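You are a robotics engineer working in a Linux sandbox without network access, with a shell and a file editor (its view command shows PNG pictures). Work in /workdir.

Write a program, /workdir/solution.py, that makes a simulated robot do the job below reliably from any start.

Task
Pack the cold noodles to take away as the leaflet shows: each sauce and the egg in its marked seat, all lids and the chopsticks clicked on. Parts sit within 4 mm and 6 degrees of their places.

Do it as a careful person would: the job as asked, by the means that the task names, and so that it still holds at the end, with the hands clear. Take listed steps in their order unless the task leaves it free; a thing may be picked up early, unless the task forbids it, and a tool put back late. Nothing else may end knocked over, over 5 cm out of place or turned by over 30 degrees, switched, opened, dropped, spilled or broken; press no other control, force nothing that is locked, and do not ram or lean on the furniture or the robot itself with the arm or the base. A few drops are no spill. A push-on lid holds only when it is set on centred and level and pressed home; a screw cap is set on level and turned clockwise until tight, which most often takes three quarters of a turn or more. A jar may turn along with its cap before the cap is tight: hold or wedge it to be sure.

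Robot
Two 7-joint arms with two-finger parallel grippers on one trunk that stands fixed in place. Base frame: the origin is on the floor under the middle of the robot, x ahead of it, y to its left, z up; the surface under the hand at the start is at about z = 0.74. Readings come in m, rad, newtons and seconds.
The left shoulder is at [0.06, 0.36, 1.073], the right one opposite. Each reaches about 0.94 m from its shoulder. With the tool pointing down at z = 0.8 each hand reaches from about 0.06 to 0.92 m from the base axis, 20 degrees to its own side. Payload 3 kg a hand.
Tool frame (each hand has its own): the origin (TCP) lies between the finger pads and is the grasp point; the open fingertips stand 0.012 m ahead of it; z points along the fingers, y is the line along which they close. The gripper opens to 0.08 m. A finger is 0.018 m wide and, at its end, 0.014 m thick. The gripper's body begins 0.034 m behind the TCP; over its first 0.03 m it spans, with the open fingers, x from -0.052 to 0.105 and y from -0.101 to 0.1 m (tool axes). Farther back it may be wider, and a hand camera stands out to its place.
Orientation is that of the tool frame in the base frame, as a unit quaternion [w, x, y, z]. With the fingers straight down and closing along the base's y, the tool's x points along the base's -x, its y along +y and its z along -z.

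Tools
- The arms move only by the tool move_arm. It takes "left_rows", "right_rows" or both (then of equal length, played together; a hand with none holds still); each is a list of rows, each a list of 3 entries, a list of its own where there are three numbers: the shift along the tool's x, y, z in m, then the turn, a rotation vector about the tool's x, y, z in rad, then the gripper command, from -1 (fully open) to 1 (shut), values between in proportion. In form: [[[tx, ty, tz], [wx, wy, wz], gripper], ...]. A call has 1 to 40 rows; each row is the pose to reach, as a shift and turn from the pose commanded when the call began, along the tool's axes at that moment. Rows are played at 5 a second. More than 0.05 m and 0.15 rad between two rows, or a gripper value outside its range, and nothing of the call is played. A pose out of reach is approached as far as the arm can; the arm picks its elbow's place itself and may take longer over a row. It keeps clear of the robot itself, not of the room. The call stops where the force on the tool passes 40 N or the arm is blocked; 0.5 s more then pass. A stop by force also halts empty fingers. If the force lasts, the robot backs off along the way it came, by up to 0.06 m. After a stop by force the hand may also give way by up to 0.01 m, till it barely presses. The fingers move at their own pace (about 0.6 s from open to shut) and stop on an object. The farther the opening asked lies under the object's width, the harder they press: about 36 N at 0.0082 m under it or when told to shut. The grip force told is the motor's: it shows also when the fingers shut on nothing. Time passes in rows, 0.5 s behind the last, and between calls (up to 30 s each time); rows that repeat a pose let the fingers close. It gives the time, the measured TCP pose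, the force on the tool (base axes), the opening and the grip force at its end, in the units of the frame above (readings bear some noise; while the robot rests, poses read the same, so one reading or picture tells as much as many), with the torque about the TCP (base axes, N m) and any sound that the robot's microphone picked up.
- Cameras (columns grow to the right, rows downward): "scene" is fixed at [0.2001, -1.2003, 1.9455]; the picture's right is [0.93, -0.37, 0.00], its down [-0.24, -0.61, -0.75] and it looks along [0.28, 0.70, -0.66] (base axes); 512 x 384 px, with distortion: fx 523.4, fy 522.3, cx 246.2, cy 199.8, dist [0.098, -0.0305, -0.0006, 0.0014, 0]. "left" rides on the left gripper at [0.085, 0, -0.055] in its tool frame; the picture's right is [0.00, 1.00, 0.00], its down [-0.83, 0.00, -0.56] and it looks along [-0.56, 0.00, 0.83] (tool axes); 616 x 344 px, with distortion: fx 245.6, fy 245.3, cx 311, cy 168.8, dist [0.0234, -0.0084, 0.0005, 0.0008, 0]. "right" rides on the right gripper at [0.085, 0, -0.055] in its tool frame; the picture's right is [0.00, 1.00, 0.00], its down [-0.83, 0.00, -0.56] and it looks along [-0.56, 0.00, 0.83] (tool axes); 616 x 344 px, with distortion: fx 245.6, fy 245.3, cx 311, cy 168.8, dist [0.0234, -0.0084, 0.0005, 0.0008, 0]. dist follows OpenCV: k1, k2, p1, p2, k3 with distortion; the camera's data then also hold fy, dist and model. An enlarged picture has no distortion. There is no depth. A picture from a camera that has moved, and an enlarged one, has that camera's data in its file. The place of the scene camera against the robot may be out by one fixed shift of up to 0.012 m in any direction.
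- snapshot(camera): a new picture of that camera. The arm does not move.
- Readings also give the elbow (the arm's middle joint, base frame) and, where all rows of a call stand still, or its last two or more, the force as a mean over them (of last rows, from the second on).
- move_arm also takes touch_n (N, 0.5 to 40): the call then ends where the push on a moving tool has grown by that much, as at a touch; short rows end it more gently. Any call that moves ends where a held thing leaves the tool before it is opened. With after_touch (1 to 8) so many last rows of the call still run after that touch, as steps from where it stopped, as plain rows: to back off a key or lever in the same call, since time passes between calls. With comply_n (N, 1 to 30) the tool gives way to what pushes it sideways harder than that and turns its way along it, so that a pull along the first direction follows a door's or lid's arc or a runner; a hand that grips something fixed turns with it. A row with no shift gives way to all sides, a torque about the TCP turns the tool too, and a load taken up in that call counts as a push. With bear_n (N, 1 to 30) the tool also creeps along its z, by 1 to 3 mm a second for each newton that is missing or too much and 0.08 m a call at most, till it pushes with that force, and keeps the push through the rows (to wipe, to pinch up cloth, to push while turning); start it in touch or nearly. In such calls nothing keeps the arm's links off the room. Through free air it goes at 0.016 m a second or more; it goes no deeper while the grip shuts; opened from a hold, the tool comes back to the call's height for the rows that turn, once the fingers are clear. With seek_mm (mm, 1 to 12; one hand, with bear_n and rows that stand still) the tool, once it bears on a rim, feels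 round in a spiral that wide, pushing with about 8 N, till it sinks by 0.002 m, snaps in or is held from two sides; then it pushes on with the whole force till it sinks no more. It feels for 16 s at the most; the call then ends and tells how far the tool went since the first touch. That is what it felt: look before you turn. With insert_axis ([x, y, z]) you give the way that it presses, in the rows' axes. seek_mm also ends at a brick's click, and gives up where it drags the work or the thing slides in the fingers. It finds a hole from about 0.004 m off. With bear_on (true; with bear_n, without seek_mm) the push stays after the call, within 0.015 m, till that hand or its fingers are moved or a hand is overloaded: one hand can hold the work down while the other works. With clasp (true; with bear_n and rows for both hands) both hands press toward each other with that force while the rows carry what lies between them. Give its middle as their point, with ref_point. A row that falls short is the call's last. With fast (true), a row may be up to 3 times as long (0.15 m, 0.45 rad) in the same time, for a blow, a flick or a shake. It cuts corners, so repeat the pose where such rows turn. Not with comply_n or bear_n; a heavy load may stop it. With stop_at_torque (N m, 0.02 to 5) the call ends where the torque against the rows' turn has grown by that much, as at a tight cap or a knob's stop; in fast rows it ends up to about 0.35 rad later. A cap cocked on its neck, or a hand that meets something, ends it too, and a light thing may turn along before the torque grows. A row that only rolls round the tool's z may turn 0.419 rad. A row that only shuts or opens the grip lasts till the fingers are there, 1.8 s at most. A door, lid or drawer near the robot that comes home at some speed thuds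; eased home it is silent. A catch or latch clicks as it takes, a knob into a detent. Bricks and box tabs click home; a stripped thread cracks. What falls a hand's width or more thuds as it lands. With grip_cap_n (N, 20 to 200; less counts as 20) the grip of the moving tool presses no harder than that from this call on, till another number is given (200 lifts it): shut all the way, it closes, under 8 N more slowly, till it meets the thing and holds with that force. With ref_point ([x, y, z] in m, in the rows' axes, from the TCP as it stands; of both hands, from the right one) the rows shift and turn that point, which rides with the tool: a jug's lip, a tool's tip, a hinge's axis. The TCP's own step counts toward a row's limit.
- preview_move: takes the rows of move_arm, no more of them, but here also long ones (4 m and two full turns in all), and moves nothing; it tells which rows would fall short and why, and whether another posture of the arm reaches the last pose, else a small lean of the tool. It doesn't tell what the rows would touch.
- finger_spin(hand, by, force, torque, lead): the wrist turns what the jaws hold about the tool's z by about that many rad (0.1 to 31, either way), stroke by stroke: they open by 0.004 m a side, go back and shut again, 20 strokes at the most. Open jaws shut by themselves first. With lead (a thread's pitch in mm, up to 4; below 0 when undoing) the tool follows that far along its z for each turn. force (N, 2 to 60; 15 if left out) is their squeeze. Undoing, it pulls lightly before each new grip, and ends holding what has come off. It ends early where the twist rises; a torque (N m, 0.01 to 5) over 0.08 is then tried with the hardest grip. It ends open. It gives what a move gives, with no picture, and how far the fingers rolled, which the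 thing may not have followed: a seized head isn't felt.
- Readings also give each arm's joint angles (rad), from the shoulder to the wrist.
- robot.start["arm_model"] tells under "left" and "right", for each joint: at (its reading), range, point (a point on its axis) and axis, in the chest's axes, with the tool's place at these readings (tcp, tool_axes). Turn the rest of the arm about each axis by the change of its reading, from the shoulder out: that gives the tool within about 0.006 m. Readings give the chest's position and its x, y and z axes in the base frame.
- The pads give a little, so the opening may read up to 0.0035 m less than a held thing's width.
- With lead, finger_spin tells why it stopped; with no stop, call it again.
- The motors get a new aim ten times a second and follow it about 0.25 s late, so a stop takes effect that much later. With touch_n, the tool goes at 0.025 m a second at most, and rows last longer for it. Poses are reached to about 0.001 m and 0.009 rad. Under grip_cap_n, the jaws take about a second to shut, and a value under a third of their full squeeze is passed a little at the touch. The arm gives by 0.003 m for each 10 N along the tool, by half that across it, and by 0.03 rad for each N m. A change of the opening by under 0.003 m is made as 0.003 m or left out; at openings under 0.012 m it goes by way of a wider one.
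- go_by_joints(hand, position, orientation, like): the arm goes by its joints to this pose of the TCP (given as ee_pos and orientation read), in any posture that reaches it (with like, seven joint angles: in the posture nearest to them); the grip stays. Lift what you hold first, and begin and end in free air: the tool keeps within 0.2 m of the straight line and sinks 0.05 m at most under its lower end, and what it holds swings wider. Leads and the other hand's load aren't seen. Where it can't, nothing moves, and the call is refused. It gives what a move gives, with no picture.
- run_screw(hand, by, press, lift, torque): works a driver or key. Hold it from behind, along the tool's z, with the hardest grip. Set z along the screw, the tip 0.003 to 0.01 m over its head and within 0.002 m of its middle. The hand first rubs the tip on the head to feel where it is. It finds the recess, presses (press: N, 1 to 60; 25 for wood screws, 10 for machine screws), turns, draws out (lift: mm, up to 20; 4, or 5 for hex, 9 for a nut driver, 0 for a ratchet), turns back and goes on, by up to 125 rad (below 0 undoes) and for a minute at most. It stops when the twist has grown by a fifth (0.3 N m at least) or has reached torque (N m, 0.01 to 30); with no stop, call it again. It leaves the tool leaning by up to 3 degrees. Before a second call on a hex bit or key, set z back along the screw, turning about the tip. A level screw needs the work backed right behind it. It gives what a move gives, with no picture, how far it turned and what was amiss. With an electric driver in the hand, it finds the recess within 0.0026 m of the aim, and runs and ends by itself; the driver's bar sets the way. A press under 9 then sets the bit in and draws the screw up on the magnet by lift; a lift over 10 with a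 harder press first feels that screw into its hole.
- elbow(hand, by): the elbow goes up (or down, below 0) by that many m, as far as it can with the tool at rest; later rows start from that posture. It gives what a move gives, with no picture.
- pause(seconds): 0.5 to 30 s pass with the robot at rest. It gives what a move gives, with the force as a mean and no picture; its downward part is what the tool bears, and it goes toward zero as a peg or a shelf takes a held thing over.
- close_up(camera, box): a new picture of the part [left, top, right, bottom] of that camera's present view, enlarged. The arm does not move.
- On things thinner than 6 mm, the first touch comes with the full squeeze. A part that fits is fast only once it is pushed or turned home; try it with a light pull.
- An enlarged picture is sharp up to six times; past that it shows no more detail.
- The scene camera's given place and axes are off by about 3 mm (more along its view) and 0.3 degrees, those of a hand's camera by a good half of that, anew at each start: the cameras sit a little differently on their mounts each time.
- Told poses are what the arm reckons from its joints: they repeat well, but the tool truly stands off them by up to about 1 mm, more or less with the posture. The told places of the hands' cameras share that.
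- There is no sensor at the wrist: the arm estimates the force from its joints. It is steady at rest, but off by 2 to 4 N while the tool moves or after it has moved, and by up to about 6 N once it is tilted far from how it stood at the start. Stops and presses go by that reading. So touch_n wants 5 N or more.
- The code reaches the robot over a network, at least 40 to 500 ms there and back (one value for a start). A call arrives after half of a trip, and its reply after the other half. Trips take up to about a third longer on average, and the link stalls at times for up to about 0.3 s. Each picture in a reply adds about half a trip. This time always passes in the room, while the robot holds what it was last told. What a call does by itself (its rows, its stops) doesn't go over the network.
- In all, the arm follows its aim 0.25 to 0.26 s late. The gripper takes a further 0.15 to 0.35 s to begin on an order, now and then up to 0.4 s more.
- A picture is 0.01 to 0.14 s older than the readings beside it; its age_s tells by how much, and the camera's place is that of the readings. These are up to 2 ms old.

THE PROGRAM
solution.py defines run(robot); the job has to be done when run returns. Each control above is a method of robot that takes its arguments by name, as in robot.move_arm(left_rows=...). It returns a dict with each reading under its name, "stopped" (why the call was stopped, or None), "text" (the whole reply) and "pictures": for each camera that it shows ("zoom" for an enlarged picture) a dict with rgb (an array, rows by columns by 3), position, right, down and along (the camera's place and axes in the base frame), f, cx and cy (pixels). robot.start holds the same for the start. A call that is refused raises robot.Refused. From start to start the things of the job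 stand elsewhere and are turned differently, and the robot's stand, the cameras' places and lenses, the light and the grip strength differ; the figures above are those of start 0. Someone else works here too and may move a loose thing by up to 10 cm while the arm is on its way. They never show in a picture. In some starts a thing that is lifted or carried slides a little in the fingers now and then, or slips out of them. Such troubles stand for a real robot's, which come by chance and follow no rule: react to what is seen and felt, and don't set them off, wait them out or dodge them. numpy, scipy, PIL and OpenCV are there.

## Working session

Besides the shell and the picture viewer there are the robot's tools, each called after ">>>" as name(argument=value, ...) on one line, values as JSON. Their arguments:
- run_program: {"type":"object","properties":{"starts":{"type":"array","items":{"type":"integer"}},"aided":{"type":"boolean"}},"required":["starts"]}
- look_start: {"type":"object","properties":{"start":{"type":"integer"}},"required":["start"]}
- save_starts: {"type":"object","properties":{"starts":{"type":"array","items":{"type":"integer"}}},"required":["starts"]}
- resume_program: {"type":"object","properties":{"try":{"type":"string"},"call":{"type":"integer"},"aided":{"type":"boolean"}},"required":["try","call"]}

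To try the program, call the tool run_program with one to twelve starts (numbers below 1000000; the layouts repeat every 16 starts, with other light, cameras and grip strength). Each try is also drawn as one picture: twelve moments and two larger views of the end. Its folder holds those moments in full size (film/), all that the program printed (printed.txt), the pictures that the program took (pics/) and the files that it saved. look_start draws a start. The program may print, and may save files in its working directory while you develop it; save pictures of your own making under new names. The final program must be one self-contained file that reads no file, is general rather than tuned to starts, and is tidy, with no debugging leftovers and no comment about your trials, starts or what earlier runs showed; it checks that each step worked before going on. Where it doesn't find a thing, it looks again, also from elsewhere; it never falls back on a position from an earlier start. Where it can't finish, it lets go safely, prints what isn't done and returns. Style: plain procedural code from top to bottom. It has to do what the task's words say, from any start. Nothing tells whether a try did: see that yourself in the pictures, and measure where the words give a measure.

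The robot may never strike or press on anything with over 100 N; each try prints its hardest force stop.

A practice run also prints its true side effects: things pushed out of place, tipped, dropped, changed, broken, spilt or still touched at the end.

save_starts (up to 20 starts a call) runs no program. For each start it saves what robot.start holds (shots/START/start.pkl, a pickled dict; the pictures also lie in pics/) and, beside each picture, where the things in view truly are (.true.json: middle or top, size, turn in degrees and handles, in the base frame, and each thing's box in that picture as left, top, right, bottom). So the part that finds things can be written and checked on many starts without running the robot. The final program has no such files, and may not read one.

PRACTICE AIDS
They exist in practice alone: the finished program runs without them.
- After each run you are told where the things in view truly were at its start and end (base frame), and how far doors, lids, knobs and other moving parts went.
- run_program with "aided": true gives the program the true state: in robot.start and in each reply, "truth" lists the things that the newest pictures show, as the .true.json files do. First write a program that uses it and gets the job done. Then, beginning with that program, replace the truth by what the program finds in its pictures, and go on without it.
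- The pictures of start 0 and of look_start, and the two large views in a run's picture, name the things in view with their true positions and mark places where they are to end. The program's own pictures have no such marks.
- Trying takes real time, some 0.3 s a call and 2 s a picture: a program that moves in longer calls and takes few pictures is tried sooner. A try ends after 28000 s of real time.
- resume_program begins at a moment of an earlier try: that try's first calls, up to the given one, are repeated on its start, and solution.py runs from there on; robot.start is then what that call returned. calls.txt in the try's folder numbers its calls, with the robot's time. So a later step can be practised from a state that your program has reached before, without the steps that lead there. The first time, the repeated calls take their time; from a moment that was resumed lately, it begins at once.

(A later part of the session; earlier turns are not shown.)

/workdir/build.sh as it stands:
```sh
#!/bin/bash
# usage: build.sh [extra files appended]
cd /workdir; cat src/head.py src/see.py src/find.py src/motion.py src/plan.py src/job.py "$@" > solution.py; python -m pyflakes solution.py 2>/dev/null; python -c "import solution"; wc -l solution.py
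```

```bash
cd /workdir; cat src/find.py src/motion.py
```

```text
# ---------------------------------------------------------------- finding the parts
# A tint is a colour against the table's: how much redder, bluer and brighter it is.

TINTS = {'table': (0, 0, 0), 'chilli': (0.85, 0.2, -0.2), 'vinegar': (-0.12, 0.35, -0.27), 'sesame': (-0.04, -0.05, 0.22),
         'egg': (0.15, -0.02, -0.02), 'pale': (-0.22, 0.4, 0.17)}
SEAT_TINTS = {'chilli': (0.4, 0.34, -0.05), 'vinegar': (-0.18, 0.4, -0.18), 'sesame': (-0.08, 0, 0.12),
              'egg': (-0.25, 0.42, 0.22)}
# How much of a thing's outline has to lie on edges for it to count as seen from near by.
LEAST_SHARE = {'bowl': 0.3, 'insert': 0.42, 'cup': 0.3, 'lid': 0.33, 'egg': 0.15, 'dome': 0.22, 'chopsticks': 0.35}
# Large things come first, so that no piece of one is taken for a small thing.
SEARCH_ORDER = ('bowl', 'insert', 'dome', 'chopsticks', 'egg', *SAUCES, *(sauce + ' lid' for sauce in SAUCES))
# Where the left hand goes to look over the table, and its lean; mirrored for the right hand.
VIEWPOINTS = ((0.61, 0.04, 1.08, -3), (0.70, 0.2, 1.05, 0), (0.52, 0.2, 1.0, 0))
WORK_AREA = np.array([0.71, 0, TABLE]), (0.24, 0.45)


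def tint(view, rgb):
    logs = np.log((rgb + 3) / (view['usual'] + 3))
    return logs @ np.array([[1, 0, 0], [-1, -1, 0.4], [0, 1, 0]], np.float32)


def tint_at(view, middle, radius):
    """The tint of a level patch; not a number where it is hidden."""
    pixels = project(view, np.array([[middle + radius * k * heading(a) for a in range(0, 360, 30)] for k in (0.5, 1)]))
    shown = sample(view['free'], pixels) > 0.99
    return tint(view, np.median(sample(view['image'], pixels)[shown], axis=0)) if shown.mean() > 0.4 else np.nan


def has_its_colour(view, name, pose, through_wall=False):
    """Whether a thing has its colour. Through a cup's wall, a sauce looks as pale as its seat."""
    height, radius = {'cup': (0.024, 0.015), 'lid': (0.007, 0.018), 'egg': (0.028, 0.012), 'dome': (0.056, 0.05),
                      'chopsticks': (0.01, 0.008), 'insert': (0.004, 0.012), 'bowl': (0.062, 0.0745)}[kind_of(name)]
    seen = tint_at(view, *((core(kind_of(name), pose), 0.015) if lies(pose) else (pose[:3] + height * UP, radius)))
    colours = [*TINTS.items(), *((sauce, SEAT_TINTS[sauce]) for sauce in SAUCES if through_wall)]
    nearest, _ = min(colours, key=lambda colour: np.linalg.norm(seen - np.array(colour[1])))
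    return nearest == (name if name in TINTS else 'pale')


def by_seat_colours(view, pose):
    """The insert's pose, turned so that the coloured seats lie where they are seen; None where they don't show."""
    def mismatch(turn):
        return sum(np.linalg.norm(tint_at(view, pose[:3] + 0.004 * UP + SEAT_CIRCLE * heading(pose[5] + turn + angle),
                                          0.011) - np.array(SEAT_TINTS[seat])) for seat, angle in SEAT_ANGLE.items())
    first, second = sorted((0, 90, 180, 270), key=mismatch)[:2]
    return level(pose[:3], pose[5] + first) if mismatch(first) < 0.7 * mismatch(second) else None


def best(fits):
    return max(fits, key=lambda result: result[0])


def on_sight(view, point, z):
    """Where the line of sight to a point has a height."""
    return point + (view['position'] - point) * (z - point[2]) / (view['position'][2] - point[2])


def fallen_fit(view, kind, point):
    """The best fit of a cup or an egg that lies on its side near the line of sight to a point."""
    shape, middle, fits = {'cup': 'fallen cup'}.get(kind, kind), on_sight(view, point, LYING_CORE), []
    for tilt, yaw in product(LYING_TILTS[kind], range(0, 360, 10 if kind == 'cup' else 20)):
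        pose = on_its_side(kind, middle + 0.004 * heading(12 * yaw), yaw, tilt)
        for windows in ((16, 12, 9), (6, 4, 2, 1.5)):
            share, free = fit(view, shape, pose, (0.004, 0.004, 0.0005, 10, 10, 0), windows)
            pose = on_its_side(kind, at_height(core(kind, free), LYING_CORE), np.degrees(np.arctan2(-free[3], free[4])), tilt)
        fits.append((share - 0.015 * abs(tilt_of(free) - tilt) * (kind == 'egg'), pose))
    return best(fits)


def leaning_fit(view, point, z):
    """The best fit of an egg that leans in its stand or seat. One view tells where it is, but not which way it leans."""
    starts = [on_its_side('egg', on_sight(view, point, z) + 0.004 * heading(4 * yaw), yaw, tilt)
              for tilt, yaw in product((30, 60, 90), range(0, 360, 30))]
    share, pose = best(fit(view, 'egg', start, (0.004, 0.004, 0.002, 10, 10, 0), (16, 12, 9, 6, 4, 2, 1.5)) for start in starts)
    return share - 0.1, on_its_side('egg', on_sight(view, core('egg', pose), z), 0, LYING_TILTS['egg'][0])


def egg_fit(view, point, standing_height):
    """The best fit of an egg near the line of sight to a point. Whether it leans shows only from near by."""
    foot = on_sight(view, point, standing_height + 0.026) - 0.026 * UP
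    fits = [fit(view, 'egg', level(foot + [x, y, 0]), (0.004, 0.004, 0.002, 0, 0, 0), (9, 6, 4, 2, 1.5))
            for x, y in product((-0.006, 0, 0.006), repeat=2)]
    if apart(foot, world.get('stand', foot)) > 0.015 and not in_bowl(foot):
        fits.append(fallen_fit(view, 'egg', point))
    elif np.linalg.norm(view['position'] - point) < 0.25:
        fits.append(leaning_fit(view, point, standing_height + 0.023))
    return best(fits)


def egg_blobs(view):
    """The egg-sized patches that are somewhat redder than the table round them."""
    cell, middle = 0.002, WORK_AREA[0] + 0.028 * UP
    half = (np.array(WORK_AREA[1]) / cell).astype(int)
    plan, shown = from_above(view, middle, half, cell)
    red, blue, _ = np.moveaxis(tint(view, plan), 2, 0)
    brown = shown * np.clip(red, 0, 0.2) * (red < 0.4) * (blue < 0.15)
    score = cv2.GaussianBlur(brown, (0, 0), 0.009 / cell) - cv2.GaussianBlur(brown, (0, 0), 0.025 / cell)
    return [middle + cell * np.array([i - half[0], j - half[1], 0])
            for i, j in peaks(score, 4, 0.03 / cell) if score[i, j] > 0.04]


def candidates(view, kind):
    """Fits at the most likely places of the whole work area, as (share, pose), for things in full view."""
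    shape = {'cup': 'sauce', 'lid': 'disc'}.get(kind, kind)
    if kind == 'egg':
        fits = [egg_fit(view, middle, TABLE + 0.004) for middle in egg_blobs(view)]
    elif kind == 'fallen cup':
        fits = [fallen_fit(view, 'cup', core('cup', pose)) for _, pose in view['cup']
                if any(has_its_colour(view, sauce, pose, True) for sauce in SAUCES)]
    else:
        yaws = np.arange(0, PERIOD[kind], 4 if kind == 'chopsticks' else 6) if kind in PERIOD else [0]
        rise = 0.008 * (kind == 'chopsticks')
        fits = [fit(view, shape, pose, (0.004, 0.004, rise, 0, 0, 10 * (kind in PERIOD)))
                for pose in search(view, shape, WORK_AREA[0] + rise * UP, WORK_AREA[1], yaws, 4 if shape == kind else 20)]
    return [(share, pose) for share, pose in fits if in_view(view, shape, pose) > 0.85]


def find(views, name, kind):
    """Where the views show a thing on the table, or None."""
    others = obstacles(name, *(packed if name == 'bowl' else [SUPPORTS.get(name)]))
    for view in views:
        if kind not in view:
            view[kind] = candidates(view, kind)
    for share, pose, view in sorted(((*result, view) for view in views for result in view[kind]),
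                                    key=lambda result: -result[0]):
        middle = core(kind_of(name), pose)
        clear = all(apart(on_sight(view, middle, z), (x, y)) > radius
                    for x, y, radius, top in others for z in (middle[2], max(middle[2], top)))
        plain = share > {'dome': 0.25, 'egg': 0.4, 'fallen cup': 0.65}.get(kind, 0.5)
        if clear and plain and (name == 'bowl' or has_its_colour(view, name, pose, kind == 'fallen cup')):
            pose = by_seat_colours(view, pose) if name == 'insert' else pose
            if pose is not None:
                return pose
    return find(views, name, 'fallen cup') if kind == 'cup' and len(views) > 1 else None


def locate(view, name, span=0.012):
    """The pose of a thing near the place where it is thought to be, or None."""
    kind, middle = kind_of(name), core(kind_of(name), world[name])
    if kind == 'egg':
        share, pose = egg_fit(view, middle, TABLE + (PLACE_HEIGHT[kind] if in_bowl(world[name]) else 0.004))
        return pose if share > (LEAST_SHARE[kind] if has_its_colour(view, name, pose) else 0.45) else None
    guess = level(at_height(middle, TABLE)) if lies(world[name]) else world[name]
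    shape = 'sauce' if kind == 'cup' and in_bowl(guess) else kind
    turn = 0 if kind not in PERIOD else 0.3 if name in packed else 10
    yaws = guess[5] + (np.arange(-8, 9, 2) if turn > 1 else np.zeros(1))
    heights, slack = [guess[2]], (0.003, 0.003, 0.002, 0, 0, turn)
    if kind == 'chopsticks':    # too narrow to show their height: in or on the clips, on the table or the rest
        heights = TABLE + np.array([0.1148, 0.121] if in_bowl(guess) else [0, SIZE['rest'][1]])
        slack = (0.003, 0.003, 0.0003, 0.5, 0.5, turn)
    starts = [start for foot in (at_height(guess, z) for z in heights)
              for start in (level(foot, guess[5]), *search(view, shape, foot, (span, span), yaws, 3))]
    fits = [fit(view, shape, start, slack) for start in starts]
    if shape == 'cup' and max(share for share, _ in fits) < 0.5:
        fits.append(fallen_fit(view, kind, middle))
    share, pose = best(fits)
    if abs(pose[2] - TABLE) < 0.003:
        pose[2] = TABLE
    return pose if share > LEAST_SHARE[kind] else None


def in_fingers(view, hand, name):
    """The pose of a held part, which may have slid down or swung about the line between the pads; or None."""
    kind, p, (yaw, lean), was = kind_of(name), tool_pose(hand)[0], attitude(hand), world[name]
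    if kind == 'egg':    # its outline tells less than the fingers do
        return was
    gripped, fits = turned(was).inv().apply(p - was[:3]), []
    slack = {'insert': (0.002, 2, 2, 2), 'dome': (0.002, 2, 2, 0.3), 'chopsticks': (0.0003, 0.3, 0.3, 2)}
    for drop in [0] if kind == 'chopsticks' else (0, 0.003, 0.006, 0.009):
        for swing in range(-24, 9, 4) if kind in ('insert', 'dome') else [0]:
            guess = ride(was, (p, frame(yaw, lean)), (p - drop * UP, frame(yaw, lean + swing)))
            share, pose = fit(view, kind, guess, (0.002, 0.002, *slack.get(kind, (0.002, 0.3, 0.3, 0))))
            slide = np.linalg.norm(pose[:3] + turned(pose).apply(gripped) - p)
            fits.append((share - 15 * slide - 0.006 * tilt_of(pose - was), share, pose))
    _, share, pose = best(fits)
    return pose if share > LEAST_SHARE[kind] else None


def hide_fingers(view, p, axes, opening):
    for side in (-1, 1):
        for half_width, corners in ((0.01, ((-0.001, 0.013), (0.015, 0.013), (-0.001, -0.012), (0.018, -0.008))),
                                    (0.011, ((0.002, -0.008), (0.018, -0.008), (0.034, -0.03), (0.034, -0.045),
                                             (0.002, -0.045)))):
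            points = [(x, side * (opening / 2 + y), z) for x in (-half_width, half_width) for y, z in corners]
            hide(view, p + np.array(points) @ axes.T)


def hide_part(view, name):
    height = SIZE[kind_of(name)][1]
    hide(view, np.array([(x, y, z) + radius * heading(a) for x, y, radius, top in cylinders(name)
                         for z in (top - height, top) for a in range(0, 360, 20)]))


def camera_mount(picture, p, axes):
    """Where a hand's camera sits in the tool frame, measured by the border of the wide open pads; or None."""
    view = prepared(picture)
    view['position'] = axes.T @ (picture['position'] - p)
    for way in ('right', 'down', 'along'):
        view[way] = axes.T @ picture[way]
    share, pose = best(fit(view, 'pads', level(start), (0.003, 0.003, 0.003, 0, 0, 0), (8, 6, 4, 2, 1.5))
                       for start in product((-0.004, 0, 0.004), repeat=3))
    return view['position'] - pose[:3] if share > 0.6 else None


# ---------------------------------------------------------------- moving the arms

def tool_pose(hand):
    w, x, y, z = state['reading'][hand + '_orientation']
    return np.array(state['reading'][hand + '_ee_pos']), Rotation.from_quat([x, y, z, w]).as_matrix()


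def attitude(hand):
    """The tool's yaw and lean. The yaw runs on past half a turn, as the wrist does."""
    axes, joints = tool_pose(hand)[1], state['reading'][hand + '_joint angles']
    rough = OWN_SIDE[hand] * np.degrees(joints[6] - joints[0] - joints[2])
    yaw = rough + wrap(np.degrees(np.arctan2(-axes[0, 1], axes[1, 1])) - rough)
    return np.array([yaw, np.degrees(np.arcsin(axes[2, 0]))])


def reach_left(hand, p, yaw, lean):
    """What the arm has to spare at a pose: stretch (m), wrist roll and wrist bend (degrees)."""
    axes = frame(yaw, lean)
    out = at_height(p - SHOULDER[hand], 0)
    out /= np.linalg.norm(out)
    front = out
    for _ in range(3):
        span = p - 0.207 * axes[:, 2] - 0.088 * front - SHOULDER[hand]
        length = np.linalg.norm(span)
        elbow = np.arccos(min(1.0, (length ** 2 + 0.3928 ** 2 - 0.3266 ** 2) / (2 * length * 0.3928)))
        pitch = np.arcsin(span[2] / length) - elbow - 0.211
        forearm = np.cos(pitch) * at_height(span, 0) / np.linalg.norm(span[:2]) + np.sin(pitch) * UP
        front = forearm - (forearm @ axes[:, 2]) * axes[:, 2]
        bend = np.degrees(np.arcsin(min(1.0, np.linalg.norm(front))))
        front /= np.linalg.norm(front)
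    plain = yaw - np.degrees(np.arctan2(out[1], out[0]))
    extra = wrap(np.degrees(np.arctan2(-front @ axes[:, 1], -front @ axes[:, 0])) - plain)
    roll = OWN_SIDE[hand] * (plain + extra)
    return 0.7194 - length, min(122 - roll, 214 + roll), bend if abs(extra) < 70 else 0.0


def pulled_in(hand, p, yaw, lean, spare=0.005):
    """A point, moved toward the shoulder where the arm would have too little stretch to spare."""
    inward = at_height(SHOULDER[hand] - p, 0)
    return p + max(0.0, spare - reach_left(hand, p, yaw, lean)[0]) * inward / np.linalg.norm(inward)


def play(hand, poses, **options):
    """Sends poses (place, axes) as one call. Returns whether it ran to its end."""
    p, axes = tool_pose(hand)
    grip = float(np.clip(1 - state['opening'][hand] / 0.04, -1, 1))
    rows = [[(axes.T @ (q - p)).tolist(), Rotation.from_matrix(axes.T @ turn).as_rotvec().tolist(), grip]
            for q, turn in poses]
    reply = state['reading'] = state['robot'].move_arm(**{hand + '_rows': rows}, **options)
    heard = reply.get('heard') or ''
    if 'snap' in heard or 'pop' in heard:
        state['snapped'] = heard.rfind('snap') > heard.rfind('pop')
    if state['held']:
        world[state['held']] = ride(world[state['held']], (p, axes), tool_pose(hand))
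    return not reply['stopped']


def move(hand, p, yaw, lean, speed=0.18, detour=False, **options):
    """A straight, eased move; with detour it bends to stay in reach. Returns whether the tool got there."""
    (start, axes), was = tool_pose(hand), attitude(hand)
    turn, askew = [yaw, lean] - was, Rotation.from_matrix(frame(*was).T @ axes).as_rotvec(degrees=True)
    count = int(np.ceil(max(np.linalg.norm(p - start) / speed * 5, np.linalg.norm([*turn, *askew]) / 5.6))) + 1
    ramp = np.minimum(np.minimum(np.arange(count) + 1, count - np.arange(count)), 2)
    poses, last = [], start
    for t in np.cumsum(ramp) / ramp.sum():
        q, angles = start + t * (p - start), was + t * turn
        if detour:
            q = pulled_in(hand, q, *angles, min(0.015, 0.2 * t, 0.2 * (1 - t)))
        last = last + (q - last) / max(1.0, np.linalg.norm(q - last) / 0.049)
        poses.append((last, frame(*angles) @ Rotation.from_rotvec((1 - t) * askew, degrees=True).as_matrix()))
    played = all(play(hand, poses[first:first + 25], **options) for first in range(0, count, 25))
    return played and np.linalg.norm(tool_pose(hand)[0] - p) < 0.01


def shift(hand, rise, speed=0.06, **options):
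    """Straight up or down from the pose last commanded."""
    p, axes = tool_pose(hand)
    count = int(np.ceil(abs(rise) / speed * 5))
    return play(hand, [(p + rise * (k + 1) / count * UP, axes) for k in range(count)], **options)


def travel(hand, p, yaw, lean, height=0.95, speed=0.18):
    """Up to a height that is clear of things, across, and down to a pose. Returns whether the tool got there."""
    here = tool_pose(hand)[0]
    stops = [(at_height(here, height), *attitude(hand))] if here[2] < height - 0.003 else []
    stops.append((at_height(p, max(height, p[2])), yaw, lean))
    across = all(move(hand, pulled_in(hand, *stop), *stop[1:], speed, detour=True) for stop in stops)
    return across and (p[2] >= height or move(hand, p, yaw, lean, speed))


def set_fingers(hand, opening):
    state['opening'][hand] = opening
    if not play(hand, [tool_pose(hand)] * 4):
        play(hand, [tool_pose(hand)] * 4)


def holds(hand):
    return state['reading'][hand + '_finger_force'] > 2


def park(hand):
    side = OWN_SIDE[hand]
    spot = np.array([0.5, 0.47 * side, 1.02])
    if np.linalg.norm(tool_pose(hand)[0] - spot) > 0.02:
        travel(hand, spot, side * np.clip(side * attitude(hand)[0], -185, 120), 0)


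def use(hand, opening):
    """Gives a hand the room to work, and the opening that it takes on its next move."""
    park(OTHER[hand])
    state['hand'], state['opening'][hand] = hand, opening
```

```bash
cd /workdir; cat src/plan.py src/job.py
```

```text
# ---------------------------------------------------------------- choosing a grasp

def hand_points(opening):
    """Points on the outside of the hand, in the tool frame."""
    points = [(x, side * (opening / 2 + y), z) for side in (-1, 1) for x in (-0.0085, 0, 0.0085)
              for y, z in ((0, 0.012), (0.014, 0.012), (0, 0), (0.014, 0), (0.016, -0.008), (0.021, -0.015),
                           (0.026, -0.022))]
    points += [(side * x, y, z) for side in (-1, 1) for y in np.linspace(-0.102, 0.102, 13)
               for x, z in ((0.02, -0.034), (0.025, -0.045), (0.028, -0.1))]
    points += [(x, y, z) for y in (-0.014, 0.014)
               for x, z in ((-0.054, -0.04), (-0.054, -0.08), (0.097, -0.046), (0.074, -0.059), (0.113, -0.068))]
    points += [(*(0.055 * heading(a)[:2]), -0.105) for a in range(0, 360, 45)]
    return np.array(points)


def pose_cost(hand, p, yaw, lean, points, things):
    """Grows as the arm nears its limits or the hand nears other things; infinite where the pose won't do."""
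    if not -270 < OWN_SIDE[hand] * yaw < 150:
        return np.inf
    stretch, roll, bend = reach_left(hand, p, yaw, lean)
    if stretch < 0.002 or roll < 4:
        return np.inf
    q = p + points @ frame(yaw, lean).T
    beside = np.hypot(q[:, None, 0] - things[:, 0], q[:, None, 1] - things[:, 1]) - things[:, 2]
    gaps = np.append(np.maximum(beside, q[:, None, 2] - things[:, 3]).min(axis=0),
                     q[points[:, 2] < -0.03, 2].min() - TABLE)
    if gaps.min() < 0.001:
        return np.inf
    near = np.maximum(0, 1 - np.array([stretch / 0.025, roll / 25, bend / 25]))
    return ((near ** 2).sum() + 5 * (bend < 12) + 2 * (np.maximum(0, 1 - gaps / 0.012) ** 2).sum()
            + 0.05 * np.maximum(0, 1 - gaps / 0.03).sum() + 0.0005 * abs(OWN_SIDE[hand] * yaw + 140))


def tip_drop(lean):
    """How far the fingers' lowest edge lies under the TCP."""
    return 0.012 * np.cos(np.radians(lean)) + 0.007 * abs(np.sin(np.radians(lean)))


def grips(name, goal):
    """The ways to hold a part: the hand's yaw against it (None for any), how far off its middle, and the leans
    at which it is taken up and set down. The change of lean raises the top of a part that lies."""
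    if lies(world[name]):
        rise = tilt_of(world[name]) - tilt_of(goal)
        ways = [(0, -1), (180, 1), *((turn, 0) for turn in range(15, 360, 30) if name == 'egg' and lies(goal))]
        return [(turn, 0.003, lean, lean + way * rise) for turn, way in ways
                for lean in range(-30, 50, 5) if -15 <= lean + way * rise <= MOST_LEAN]
    turns, offsets = {'insert': ((45, 135, 225, 315), [0.0025]), 'dome': ((90, 270), [CLIP_OFFSET]),
                      'chopsticks': ((0, 180), (0.032, 0.042, 0.08))}.get(name, ([None], [0]))
    leans = range(-15 if name == 'chopsticks' else 5, 50, 5)
    return [(turn, offset, lean, lean) for turn in turns for offset in offsets for lean in leans]


def grip_point(kind, pose, yaw, lean, offset):
    """Where the TCP is when it holds a part."""
    if kind == 'egg' or lies(pose):
        return pose[:3] + tilted(pose).apply((0.023 + offset) * UP) - 0.005 * frame(yaw, lean)[:, 2]
    tips = {'insert': 0.0065, 'cup': 0.015, 'lid': 0.002, 'dome': DOME_ROOF + 0.002, 'chopsticks': 0.0015}[kind]
    return pose[:3] + tilted(pose).apply(offset * heading(yaw) + tips * UP) + tip_drop(lean) * UP


def in_the_way(name, pose):
    """What the hand has to miss at a part; not the things that the part rests in."""
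    return obstacles(name, *(('insert', STEPS[name]) if in_bowl(pose) else [SUPPORTS.get(name)]))


def best_yaw(hand, name, pose, turn, offset, lean, opening):
    """(cost, yaw) of the best way to hold a part at a pose."""
    yaws = np.arange(-270, 270, 4) if turn is None else pose[5] + turn + np.array([-720, -360, 0, 360])
    kind, points, things = kind_of(name), hand_points(opening), in_the_way(name, pose)
    return min((pose_cost(hand, grip_point(kind, pose, yaw, lean, offset), yaw, lean, points, things), yaw)
               for yaw in yaws)


def look_lean(name, lean):
    """The hand's lean when it looks at a part that it is about to take; with a low camera, a fallen one shows badly."""
    return max(lean, 0) if lies(world[name]) else lean


def handy_poses(name):
    """Free places where a fallen part may be laid so that the left hand can get under it."""
    kind, things = kind_of(name), obstacles(name)
    poses = [on_its_side(kind, np.array([x, y, LYING_CORE]), 60, LYING_TILTS[kind][0])
             for x, y in product((0.63, 0.68), np.arange(-0.1, 0.31, 0.05))]
    return [pose for pose in poses if (np.hypot(*(things[:, :2] - pose[:2]).T) - things[:, 2]).min() > 0.05
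            and best_yaw('left', name, pose, 180, 0, -30, OPENINGS[kind][0])[0] < 0.1]


def grasps_to(name, goal):
    """The hands, yaws and leans that both take a part up and bring it into a pose, each with its cost."""
    kind, grasps = kind_of(name), []
    wide, _, loose = OPENINGS[kind]
    wide = 0.066 if lies(world[name]) else loose + 0.003 if in_bowl(world[name]) else wide
    liked_lean = 0 if lies(world[name]) else 20    # how a part lies shows best in a slanting view
    for hand, (turn, offset, take_lean, put_lean) in product(SHOULDER, grips(name, goal)):
        put_turn = turn if kind in PERIOD or lies(goal) else None
        put_cost, put_yaw = best_yaw(hand, name, goal, put_turn, offset, put_lean, loose)
        if put_cost < np.inf:
            take_cost, take_yaw = best_yaw(hand, name, world[name], turn, offset, take_lean, wide)
            if lies(world[name]):
                take_cost += best_yaw(hand, name, world[name], turn, offset, look_lean(name, take_lean), wide)[0]
                take_cost += 3 * (turn % 180 > 0)
            grasps.append({'cost': put_cost + take_cost + ((take_lean - liked_lean) / 35) ** 2 + 15 * offset,
                           'hand': hand, 'wide': wide, 'offset': offset, 'goal': goal,
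                           'take': (take_yaw, take_lean), 'put': (put_yaw, put_lean)})
    return [grasp for grasp in grasps if grasp['cost'] < np.inf]


def choose_grasp(name):
    """The best grasp that brings a part to its place or, if it has fallen, to where it can be raised; or None."""
    leans = lies(world[name]) and core(kind_of(name), world[name])[2] > LYING_CORE + 0.004
    grasps = [] if leans else grasps_to(name, place_of(name))
    if lies(world[name]) and not grasps:
        grasps = [grasp for goal in handy_poses(name) for grasp in grasps_to(name, goal)]
    return min(grasps, key=lambda grasp: grasp['cost'], default=None)


def press_point(name, yaw, lean):
    """Where the TCP is when the fingertips' lowest edge touches the middle of a part's top.
    The chopsticks would roll, so they get the fingertips' flat ends."""
    slope, edge = np.radians(lean), 0.007 * (lean > 0 and name != 'chopsticks')
    return (world[name][:3] + (PRESSES[kind_of(name)][0] + tip_drop(lean)) * UP
            + (0.012 * np.sin(slope) - edge * np.cos(slope)) * heading(yaw))


def choose_press(name):
    """The best hand, yaw and lean to press straight down on a part with the fingertips."""
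    _, opening, most = PRESSES[kind_of(name)]
    yaws = world[name][5] + 90 + np.arange(-720, 721, 180) if name in PERIOD else np.arange(-270, 270, 10)
    things, points = obstacles(name, STEPS[name]), hand_points(opening)
    cost, *press = min((pose_cost(hand, press_point(name, yaw, lean) - 0.008 * UP, yaw, lean, points, things)
                       + (lean / most) ** 2 + 0.3 * (hand != state['hand']) + 0.002 * abs(yaw - attitude(hand)[0]),
                       hand, yaw, lean) for hand in SHOULDER for lean in range(0, 45, 5) for yaw in yaws)
    if cost == np.inf:
        raise Trouble(f'no hand can press on the {name}')
    return press


# ---------------------------------------------------------------- the job

def look(hand):
    """A view from a hand's camera, with the fingers hidden."""
    view = prepared(state['robot'].snapshot(camera=hand)['pictures'][hand])
    p, axes = tool_pose(hand)
    view['position'] = p + axes @ state['mount'][hand]
    hide_fingers(view, p, axes, state['reading'][hand + '_grip_width'])
    return view


def go_to_viewpoint(hand, viewpoint, opening):
    x, y, z, lean = viewpoint
    use(hand, opening)
    return travel(hand, np.array([x, y * OWN_SIDE[hand], z]), 0, lean)


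def calibrate(hand):
    """Measures how a camera sits on its hand, in front of another background if need be."""
    set_fingers(hand, 0.08)
    for viewpoint in VIEWPOINTS:
        state['mount'][hand] = camera_mount(state['robot'].snapshot(camera=hand)['pictures'][hand], *tool_pose(hand))
        if state['mount'][hand] is not None:
            return
        go_to_viewpoint(hand, viewpoint, 0.08)
    raise Trouble(f'the {hand} camera does not show the fingers')


def survey(*wanted):
    """Looks for everything that is still loose on the table, from one viewpoint after another."""
    loose = [name for name in SEARCH_ORDER if name not in packed and (name != 'bowl' or name in wanted)]
    before, views = dict(world), []
    for hand, viewpoint in [(hand, viewpoint) for hand in (state['hand'], OTHER[state['hand']]) for viewpoint in VIEWPOINTS]:
        go_to_viewpoint(hand, viewpoint, 0)
        views.append(look(hand))
        for name in loose:
            world.pop(name, None)
        for name in loose:
            pose = find(views, name, kind_of(name))
            if pose is not None:
                world[name] = pose
        if all(name in world for name in loose):
            break
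    missing = [name for name in loose if name not in world]
    if any(name in wanted for name in missing):
        raise Trouble('not found: ' + ', '.join(missing))
    world.update({name: before[name] for name in missing})
    for name, support in SUPPORTS.items():
        world.setdefault(support, level(at_height(world[name], TABLE), world[name][5]))
    for name in packed:
        world[name] = world[name] + level(at_height(world['bowl'] - before['bowl'], 0))


def sight(view, base):
    """Measures the bowl or a part in it, and moves all that is packed along. Returns whether it showed."""
    pose = locate(view, base)
    if pose is None:
        return False
    change = level(at_height(pose - world[base], 0))
    for name in ['bowl', *packed]:
        world[name] = world[name] + change
    world[base][5] = pose[5]
    return True


def go_over(name):
    """Goes over a part and measures it. Returns a grasp that suits how it stands or lies, or None."""
    kind = kind_of(name)
    rise = 0.1 if kind == 'chopsticks' else 0.05    # from higher up, both their ends show
    for _ in range(3):
        grasp, was = choose_grasp(name), world[name]
        if grasp is None:
            return None
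        hand, (yaw, lean) = grasp['hand'], grasp['take']
        use(hand, grasp['wide'])
        if not travel(hand, grip_point(kind, was, yaw, lean, grasp['offset']) + rise * UP, yaw, look_lean(name, lean)):
            return None
        pose = locate(look(hand), name)
        if pose is None or apart(core(kind, pose), core(kind, was)) > 0.015:
            return None
        world[name] = pose
        if rests_alike(pose, was):
            return {**grasp, 'take': (yaw + turn_between(name, was, pose), lean)}
    return None


def pick_up(name, grasp):
    """Comes down on a part, if a second look shows it at rest, and grips it. Returns whether it is held."""
    kind, hand, (yaw, lean), was = kind_of(name), grasp['hand'], grasp['take'], world[name]
    if not move(hand, grip_point(kind, was, yaw, lean, grasp['offset']) + 0.035 * UP, yaw, look_lean(name, lean), 0.05, touch_n=9):
        return False
    pose = locate(look(hand), name)
    if pose is None or apart(core(kind, pose), core(kind, was)) > 0.0035 or not rests_alike(pose, was):
        return False
    if kind != 'chopsticks':
        world[name], yaw = pose, yaw + turn_between(name, was, pose)
    p = grip_point(kind, world[name], yaw, lean, grasp['offset'])
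    if not move(hand, p, yaw, lean, 0.05, touch_n=9):
        return False
    set_fingers(hand, OPENINGS[kind][1])
    if not holds(hand):
        set_fingers(hand, grasp['wide'])
        return False
    state['held'], state['taken at'] = name, (p, yaw, lean)
    return True


def let_go(hand):
    name, state['held'] = state['held'], None
    set_fingers(hand, max(OPENINGS[kind_of(name)][2], state['reading'][hand + '_grip_width'] + 0.0065))
    shift(hand, 0.045)


def put_down(p, yaw, lean):
    """Lowers the held part onto the table, with the tool at a pose. Returns whether it was let go there."""
    hand = state['hand']
    if not travel(hand, p + (0.02 + SWAY.get(state['held'], 0)) * UP, yaw, lean, speed=0.12):
        return False
    move(hand, p, yaw, lean, 0.02, touch_n=7)
    let_go(hand)
    return True


def put_back():
    """Returns a part that is still in the fingers to where it was taken from. Returns whether there was one."""
    held = state['held'] is not None and holds(state['hand'])
    if held:
        put_down(*state['taken at'])
    if not holds(state['hand']):
        state['held'] = None
    return held


def setting_pose(hand, name):
    """The tool's place, yaw and lean that bring the held part level into its place."""
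    held, goal, (p, axes), (yaw, lean) = world[name], place_of(name), tool_pose(hand), attitude(hand)
    lean = min(MOST_LEAN, lean - held[3:5] @ heading(yaw + 90)[:2])
    yaw += turn_between(name, held, goal)
    held = ride(held, (p, axes), (p, frame(yaw, lean)))
    return p + core(kind_of(name), goal) - core(kind_of(name), held), yaw, lean


def set_down(name, grasp):
    """Carries the held part to the bowl, measures both and sets it in. Returns whether it was let go there."""
    kind, hand = kind_of(name), grasp['hand']
    over_place = grip_point(kind, place_of(name), *grasp['put'], grasp['offset'])
    hang = over_place[2] - place_of(name)[2] + SWAY.get(kind, 0)
    height = obstacles(name)[:, 3].max() + 0.015 + hang
    for more in (0, 0.02, -0.02):
        aside = (STEP_ASIDE[kind] + more) * heading(grasp['put'][0])
        if not travel(hand, at_height(over_place + aside, height), *grasp['put'], height, 0.12) or not holds(hand):
            return False
        view = look(hand)
        pose = in_fingers(view, hand, name)
        if pose is None or kind == 'dome' and tilt_of(pose) > 6:
            return False
        world[name] = pose
        for part in [name] * (kind != 'dome') + [part for part in packed[1:] if STEPS[name] == 'insert']:
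            hide_part(view, part)
        if not sight(view, STEPS[name]):
            continue
        p, yaw, lean = setting_pose(hand, name)
        if not (move(hand, at_height(p, height), yaw, lean, 0.1) and move(hand, p + 0.018 * UP, yaw, lean, 0.06)):
            return False
        state['snapped'] = False
        move(hand, p - 0.001 * UP, yaw, lean, 0.02, touch_n=12 if name == 'chopsticks' else 7)
        if tool_pose(hand)[0][2] < p[2] + 0.009 or state['snapped'] or not holds(hand):
            let_go(hand)
            world[name] = place_of(name)
            return True
    return False


def sits_in_place(name):
    """Whether a look shows a part in its place."""
    view = look(state['hand'])
    if name in ('insert', 'chopsticks'):
        sight(view, STEPS[name])
    goal, pose = place_of(name), locate(view, name, 0.02)
    if pose is None:
        return False
    world[name] = pose
    near = not lies(pose) and apart(pose, goal) < (0.0045 if kind_of(name) in PRESSES else 0.0033) and abs(pose[2] - goal[2]) < 0.006
    return near and abs(turn_between(name, pose, goal)) < 5


def press_home(name):
    """Presses on a part that lies in its place, harder until it snaps. Returns whether it did."""
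    hand, yaw, lean = choose_press(name)
    use(hand, 0.06)
    if not travel(hand, press_point(name, yaw, lean) + 0.05 * UP, yaw, lean, obstacles()[:, 3].max() + 0.04):
        return False
    if not (state['snapped'] or name == 'chopsticks' or sits_in_place(name)):
        return False
    set_fingers(hand, PRESSES[kind_of(name)][1])
    for most in (10, 18) if name == 'chopsticks' else (28,):    # a long, hard push drags them along the clips
        move(hand, press_point(name, yaw, lean) + (0.006 if name == 'chopsticks' else 0.002) * UP, yaw, lean, 0.04, touch_n=9)
        unloaded = state['reading'][hand + '_contact_force'][2]
        for _ in range(10):
            pressing = shift(hand, -0.004 if most > 20 else -0.003, 0.015)
            push = state['reading'][hand + '_contact_force'][2] - unloaded
            if not pressing or push > most or state['snapped'] and (push > 15 or name == 'chopsticks'):
                break
        shift(hand, 0.06)
        if state['snapped']:
            return True
    return False


def made_fast(name):
    """Checks a part that was set down, and presses it home if it is one that snaps."""
    if name == 'chopsticks':
        return (state['snapped'] or press_home(name)) and sits_in_place(name)
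    return press_home(name) if kind_of(name) in PRESSES else sits_in_place(name)


def pack(name):
    for _ in range(10):
        grasp = go_over(name)
        held = grasp is not None and pick_up(name, grasp)
        if held and lies(grasp['goal']):
            if put_down(grip_point(kind_of(name), grasp['goal'], *grasp['put'], grasp['offset']), *grasp['put']):
                continue
        elif held and set_down(name, grasp):
            if made_fast(name):
                packed.append(name)
                return
            continue
        if put_back():
            survey('bowl', name)
        else:
            survey(name)
    raise Trouble(f'the {name} would not go into its place')


def run(robot):
    world.clear()
    packed.clear()
    state.update({'robot': robot, 'reading': robot.start, 'hand': 'right', 'held': None, 'snapped': False,
                  'opening': {}, 'mount': {}})
    try:
        for hand in SHOULDER:
            state['opening'][hand] = robot.start[hand + '_grip_width']
        for hand in SHOULDER:
            calibrate(hand)
        survey(*SEARCH_ORDER)
        for name in STEPS:
            pack(name)
        print('The noodles are packed.')
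    except (Trouble, robot.Refused) as trouble:
        print(f'Stopped, {trouble}. Not done:', ', '.join(name for name in STEPS if name not in packed))
        put_back()
    for hand in (state['hand'], OTHER[state['hand']]):
        park(hand)
```

```bash
cd /workdir; ./build.sh dev.py; ls runs | tail -3; df -h . | tail -1
```

```text
1154 solution.py
041_start127
041_start131
041_start134
/dev/vda        252G  6.1G   76G   8% /
```

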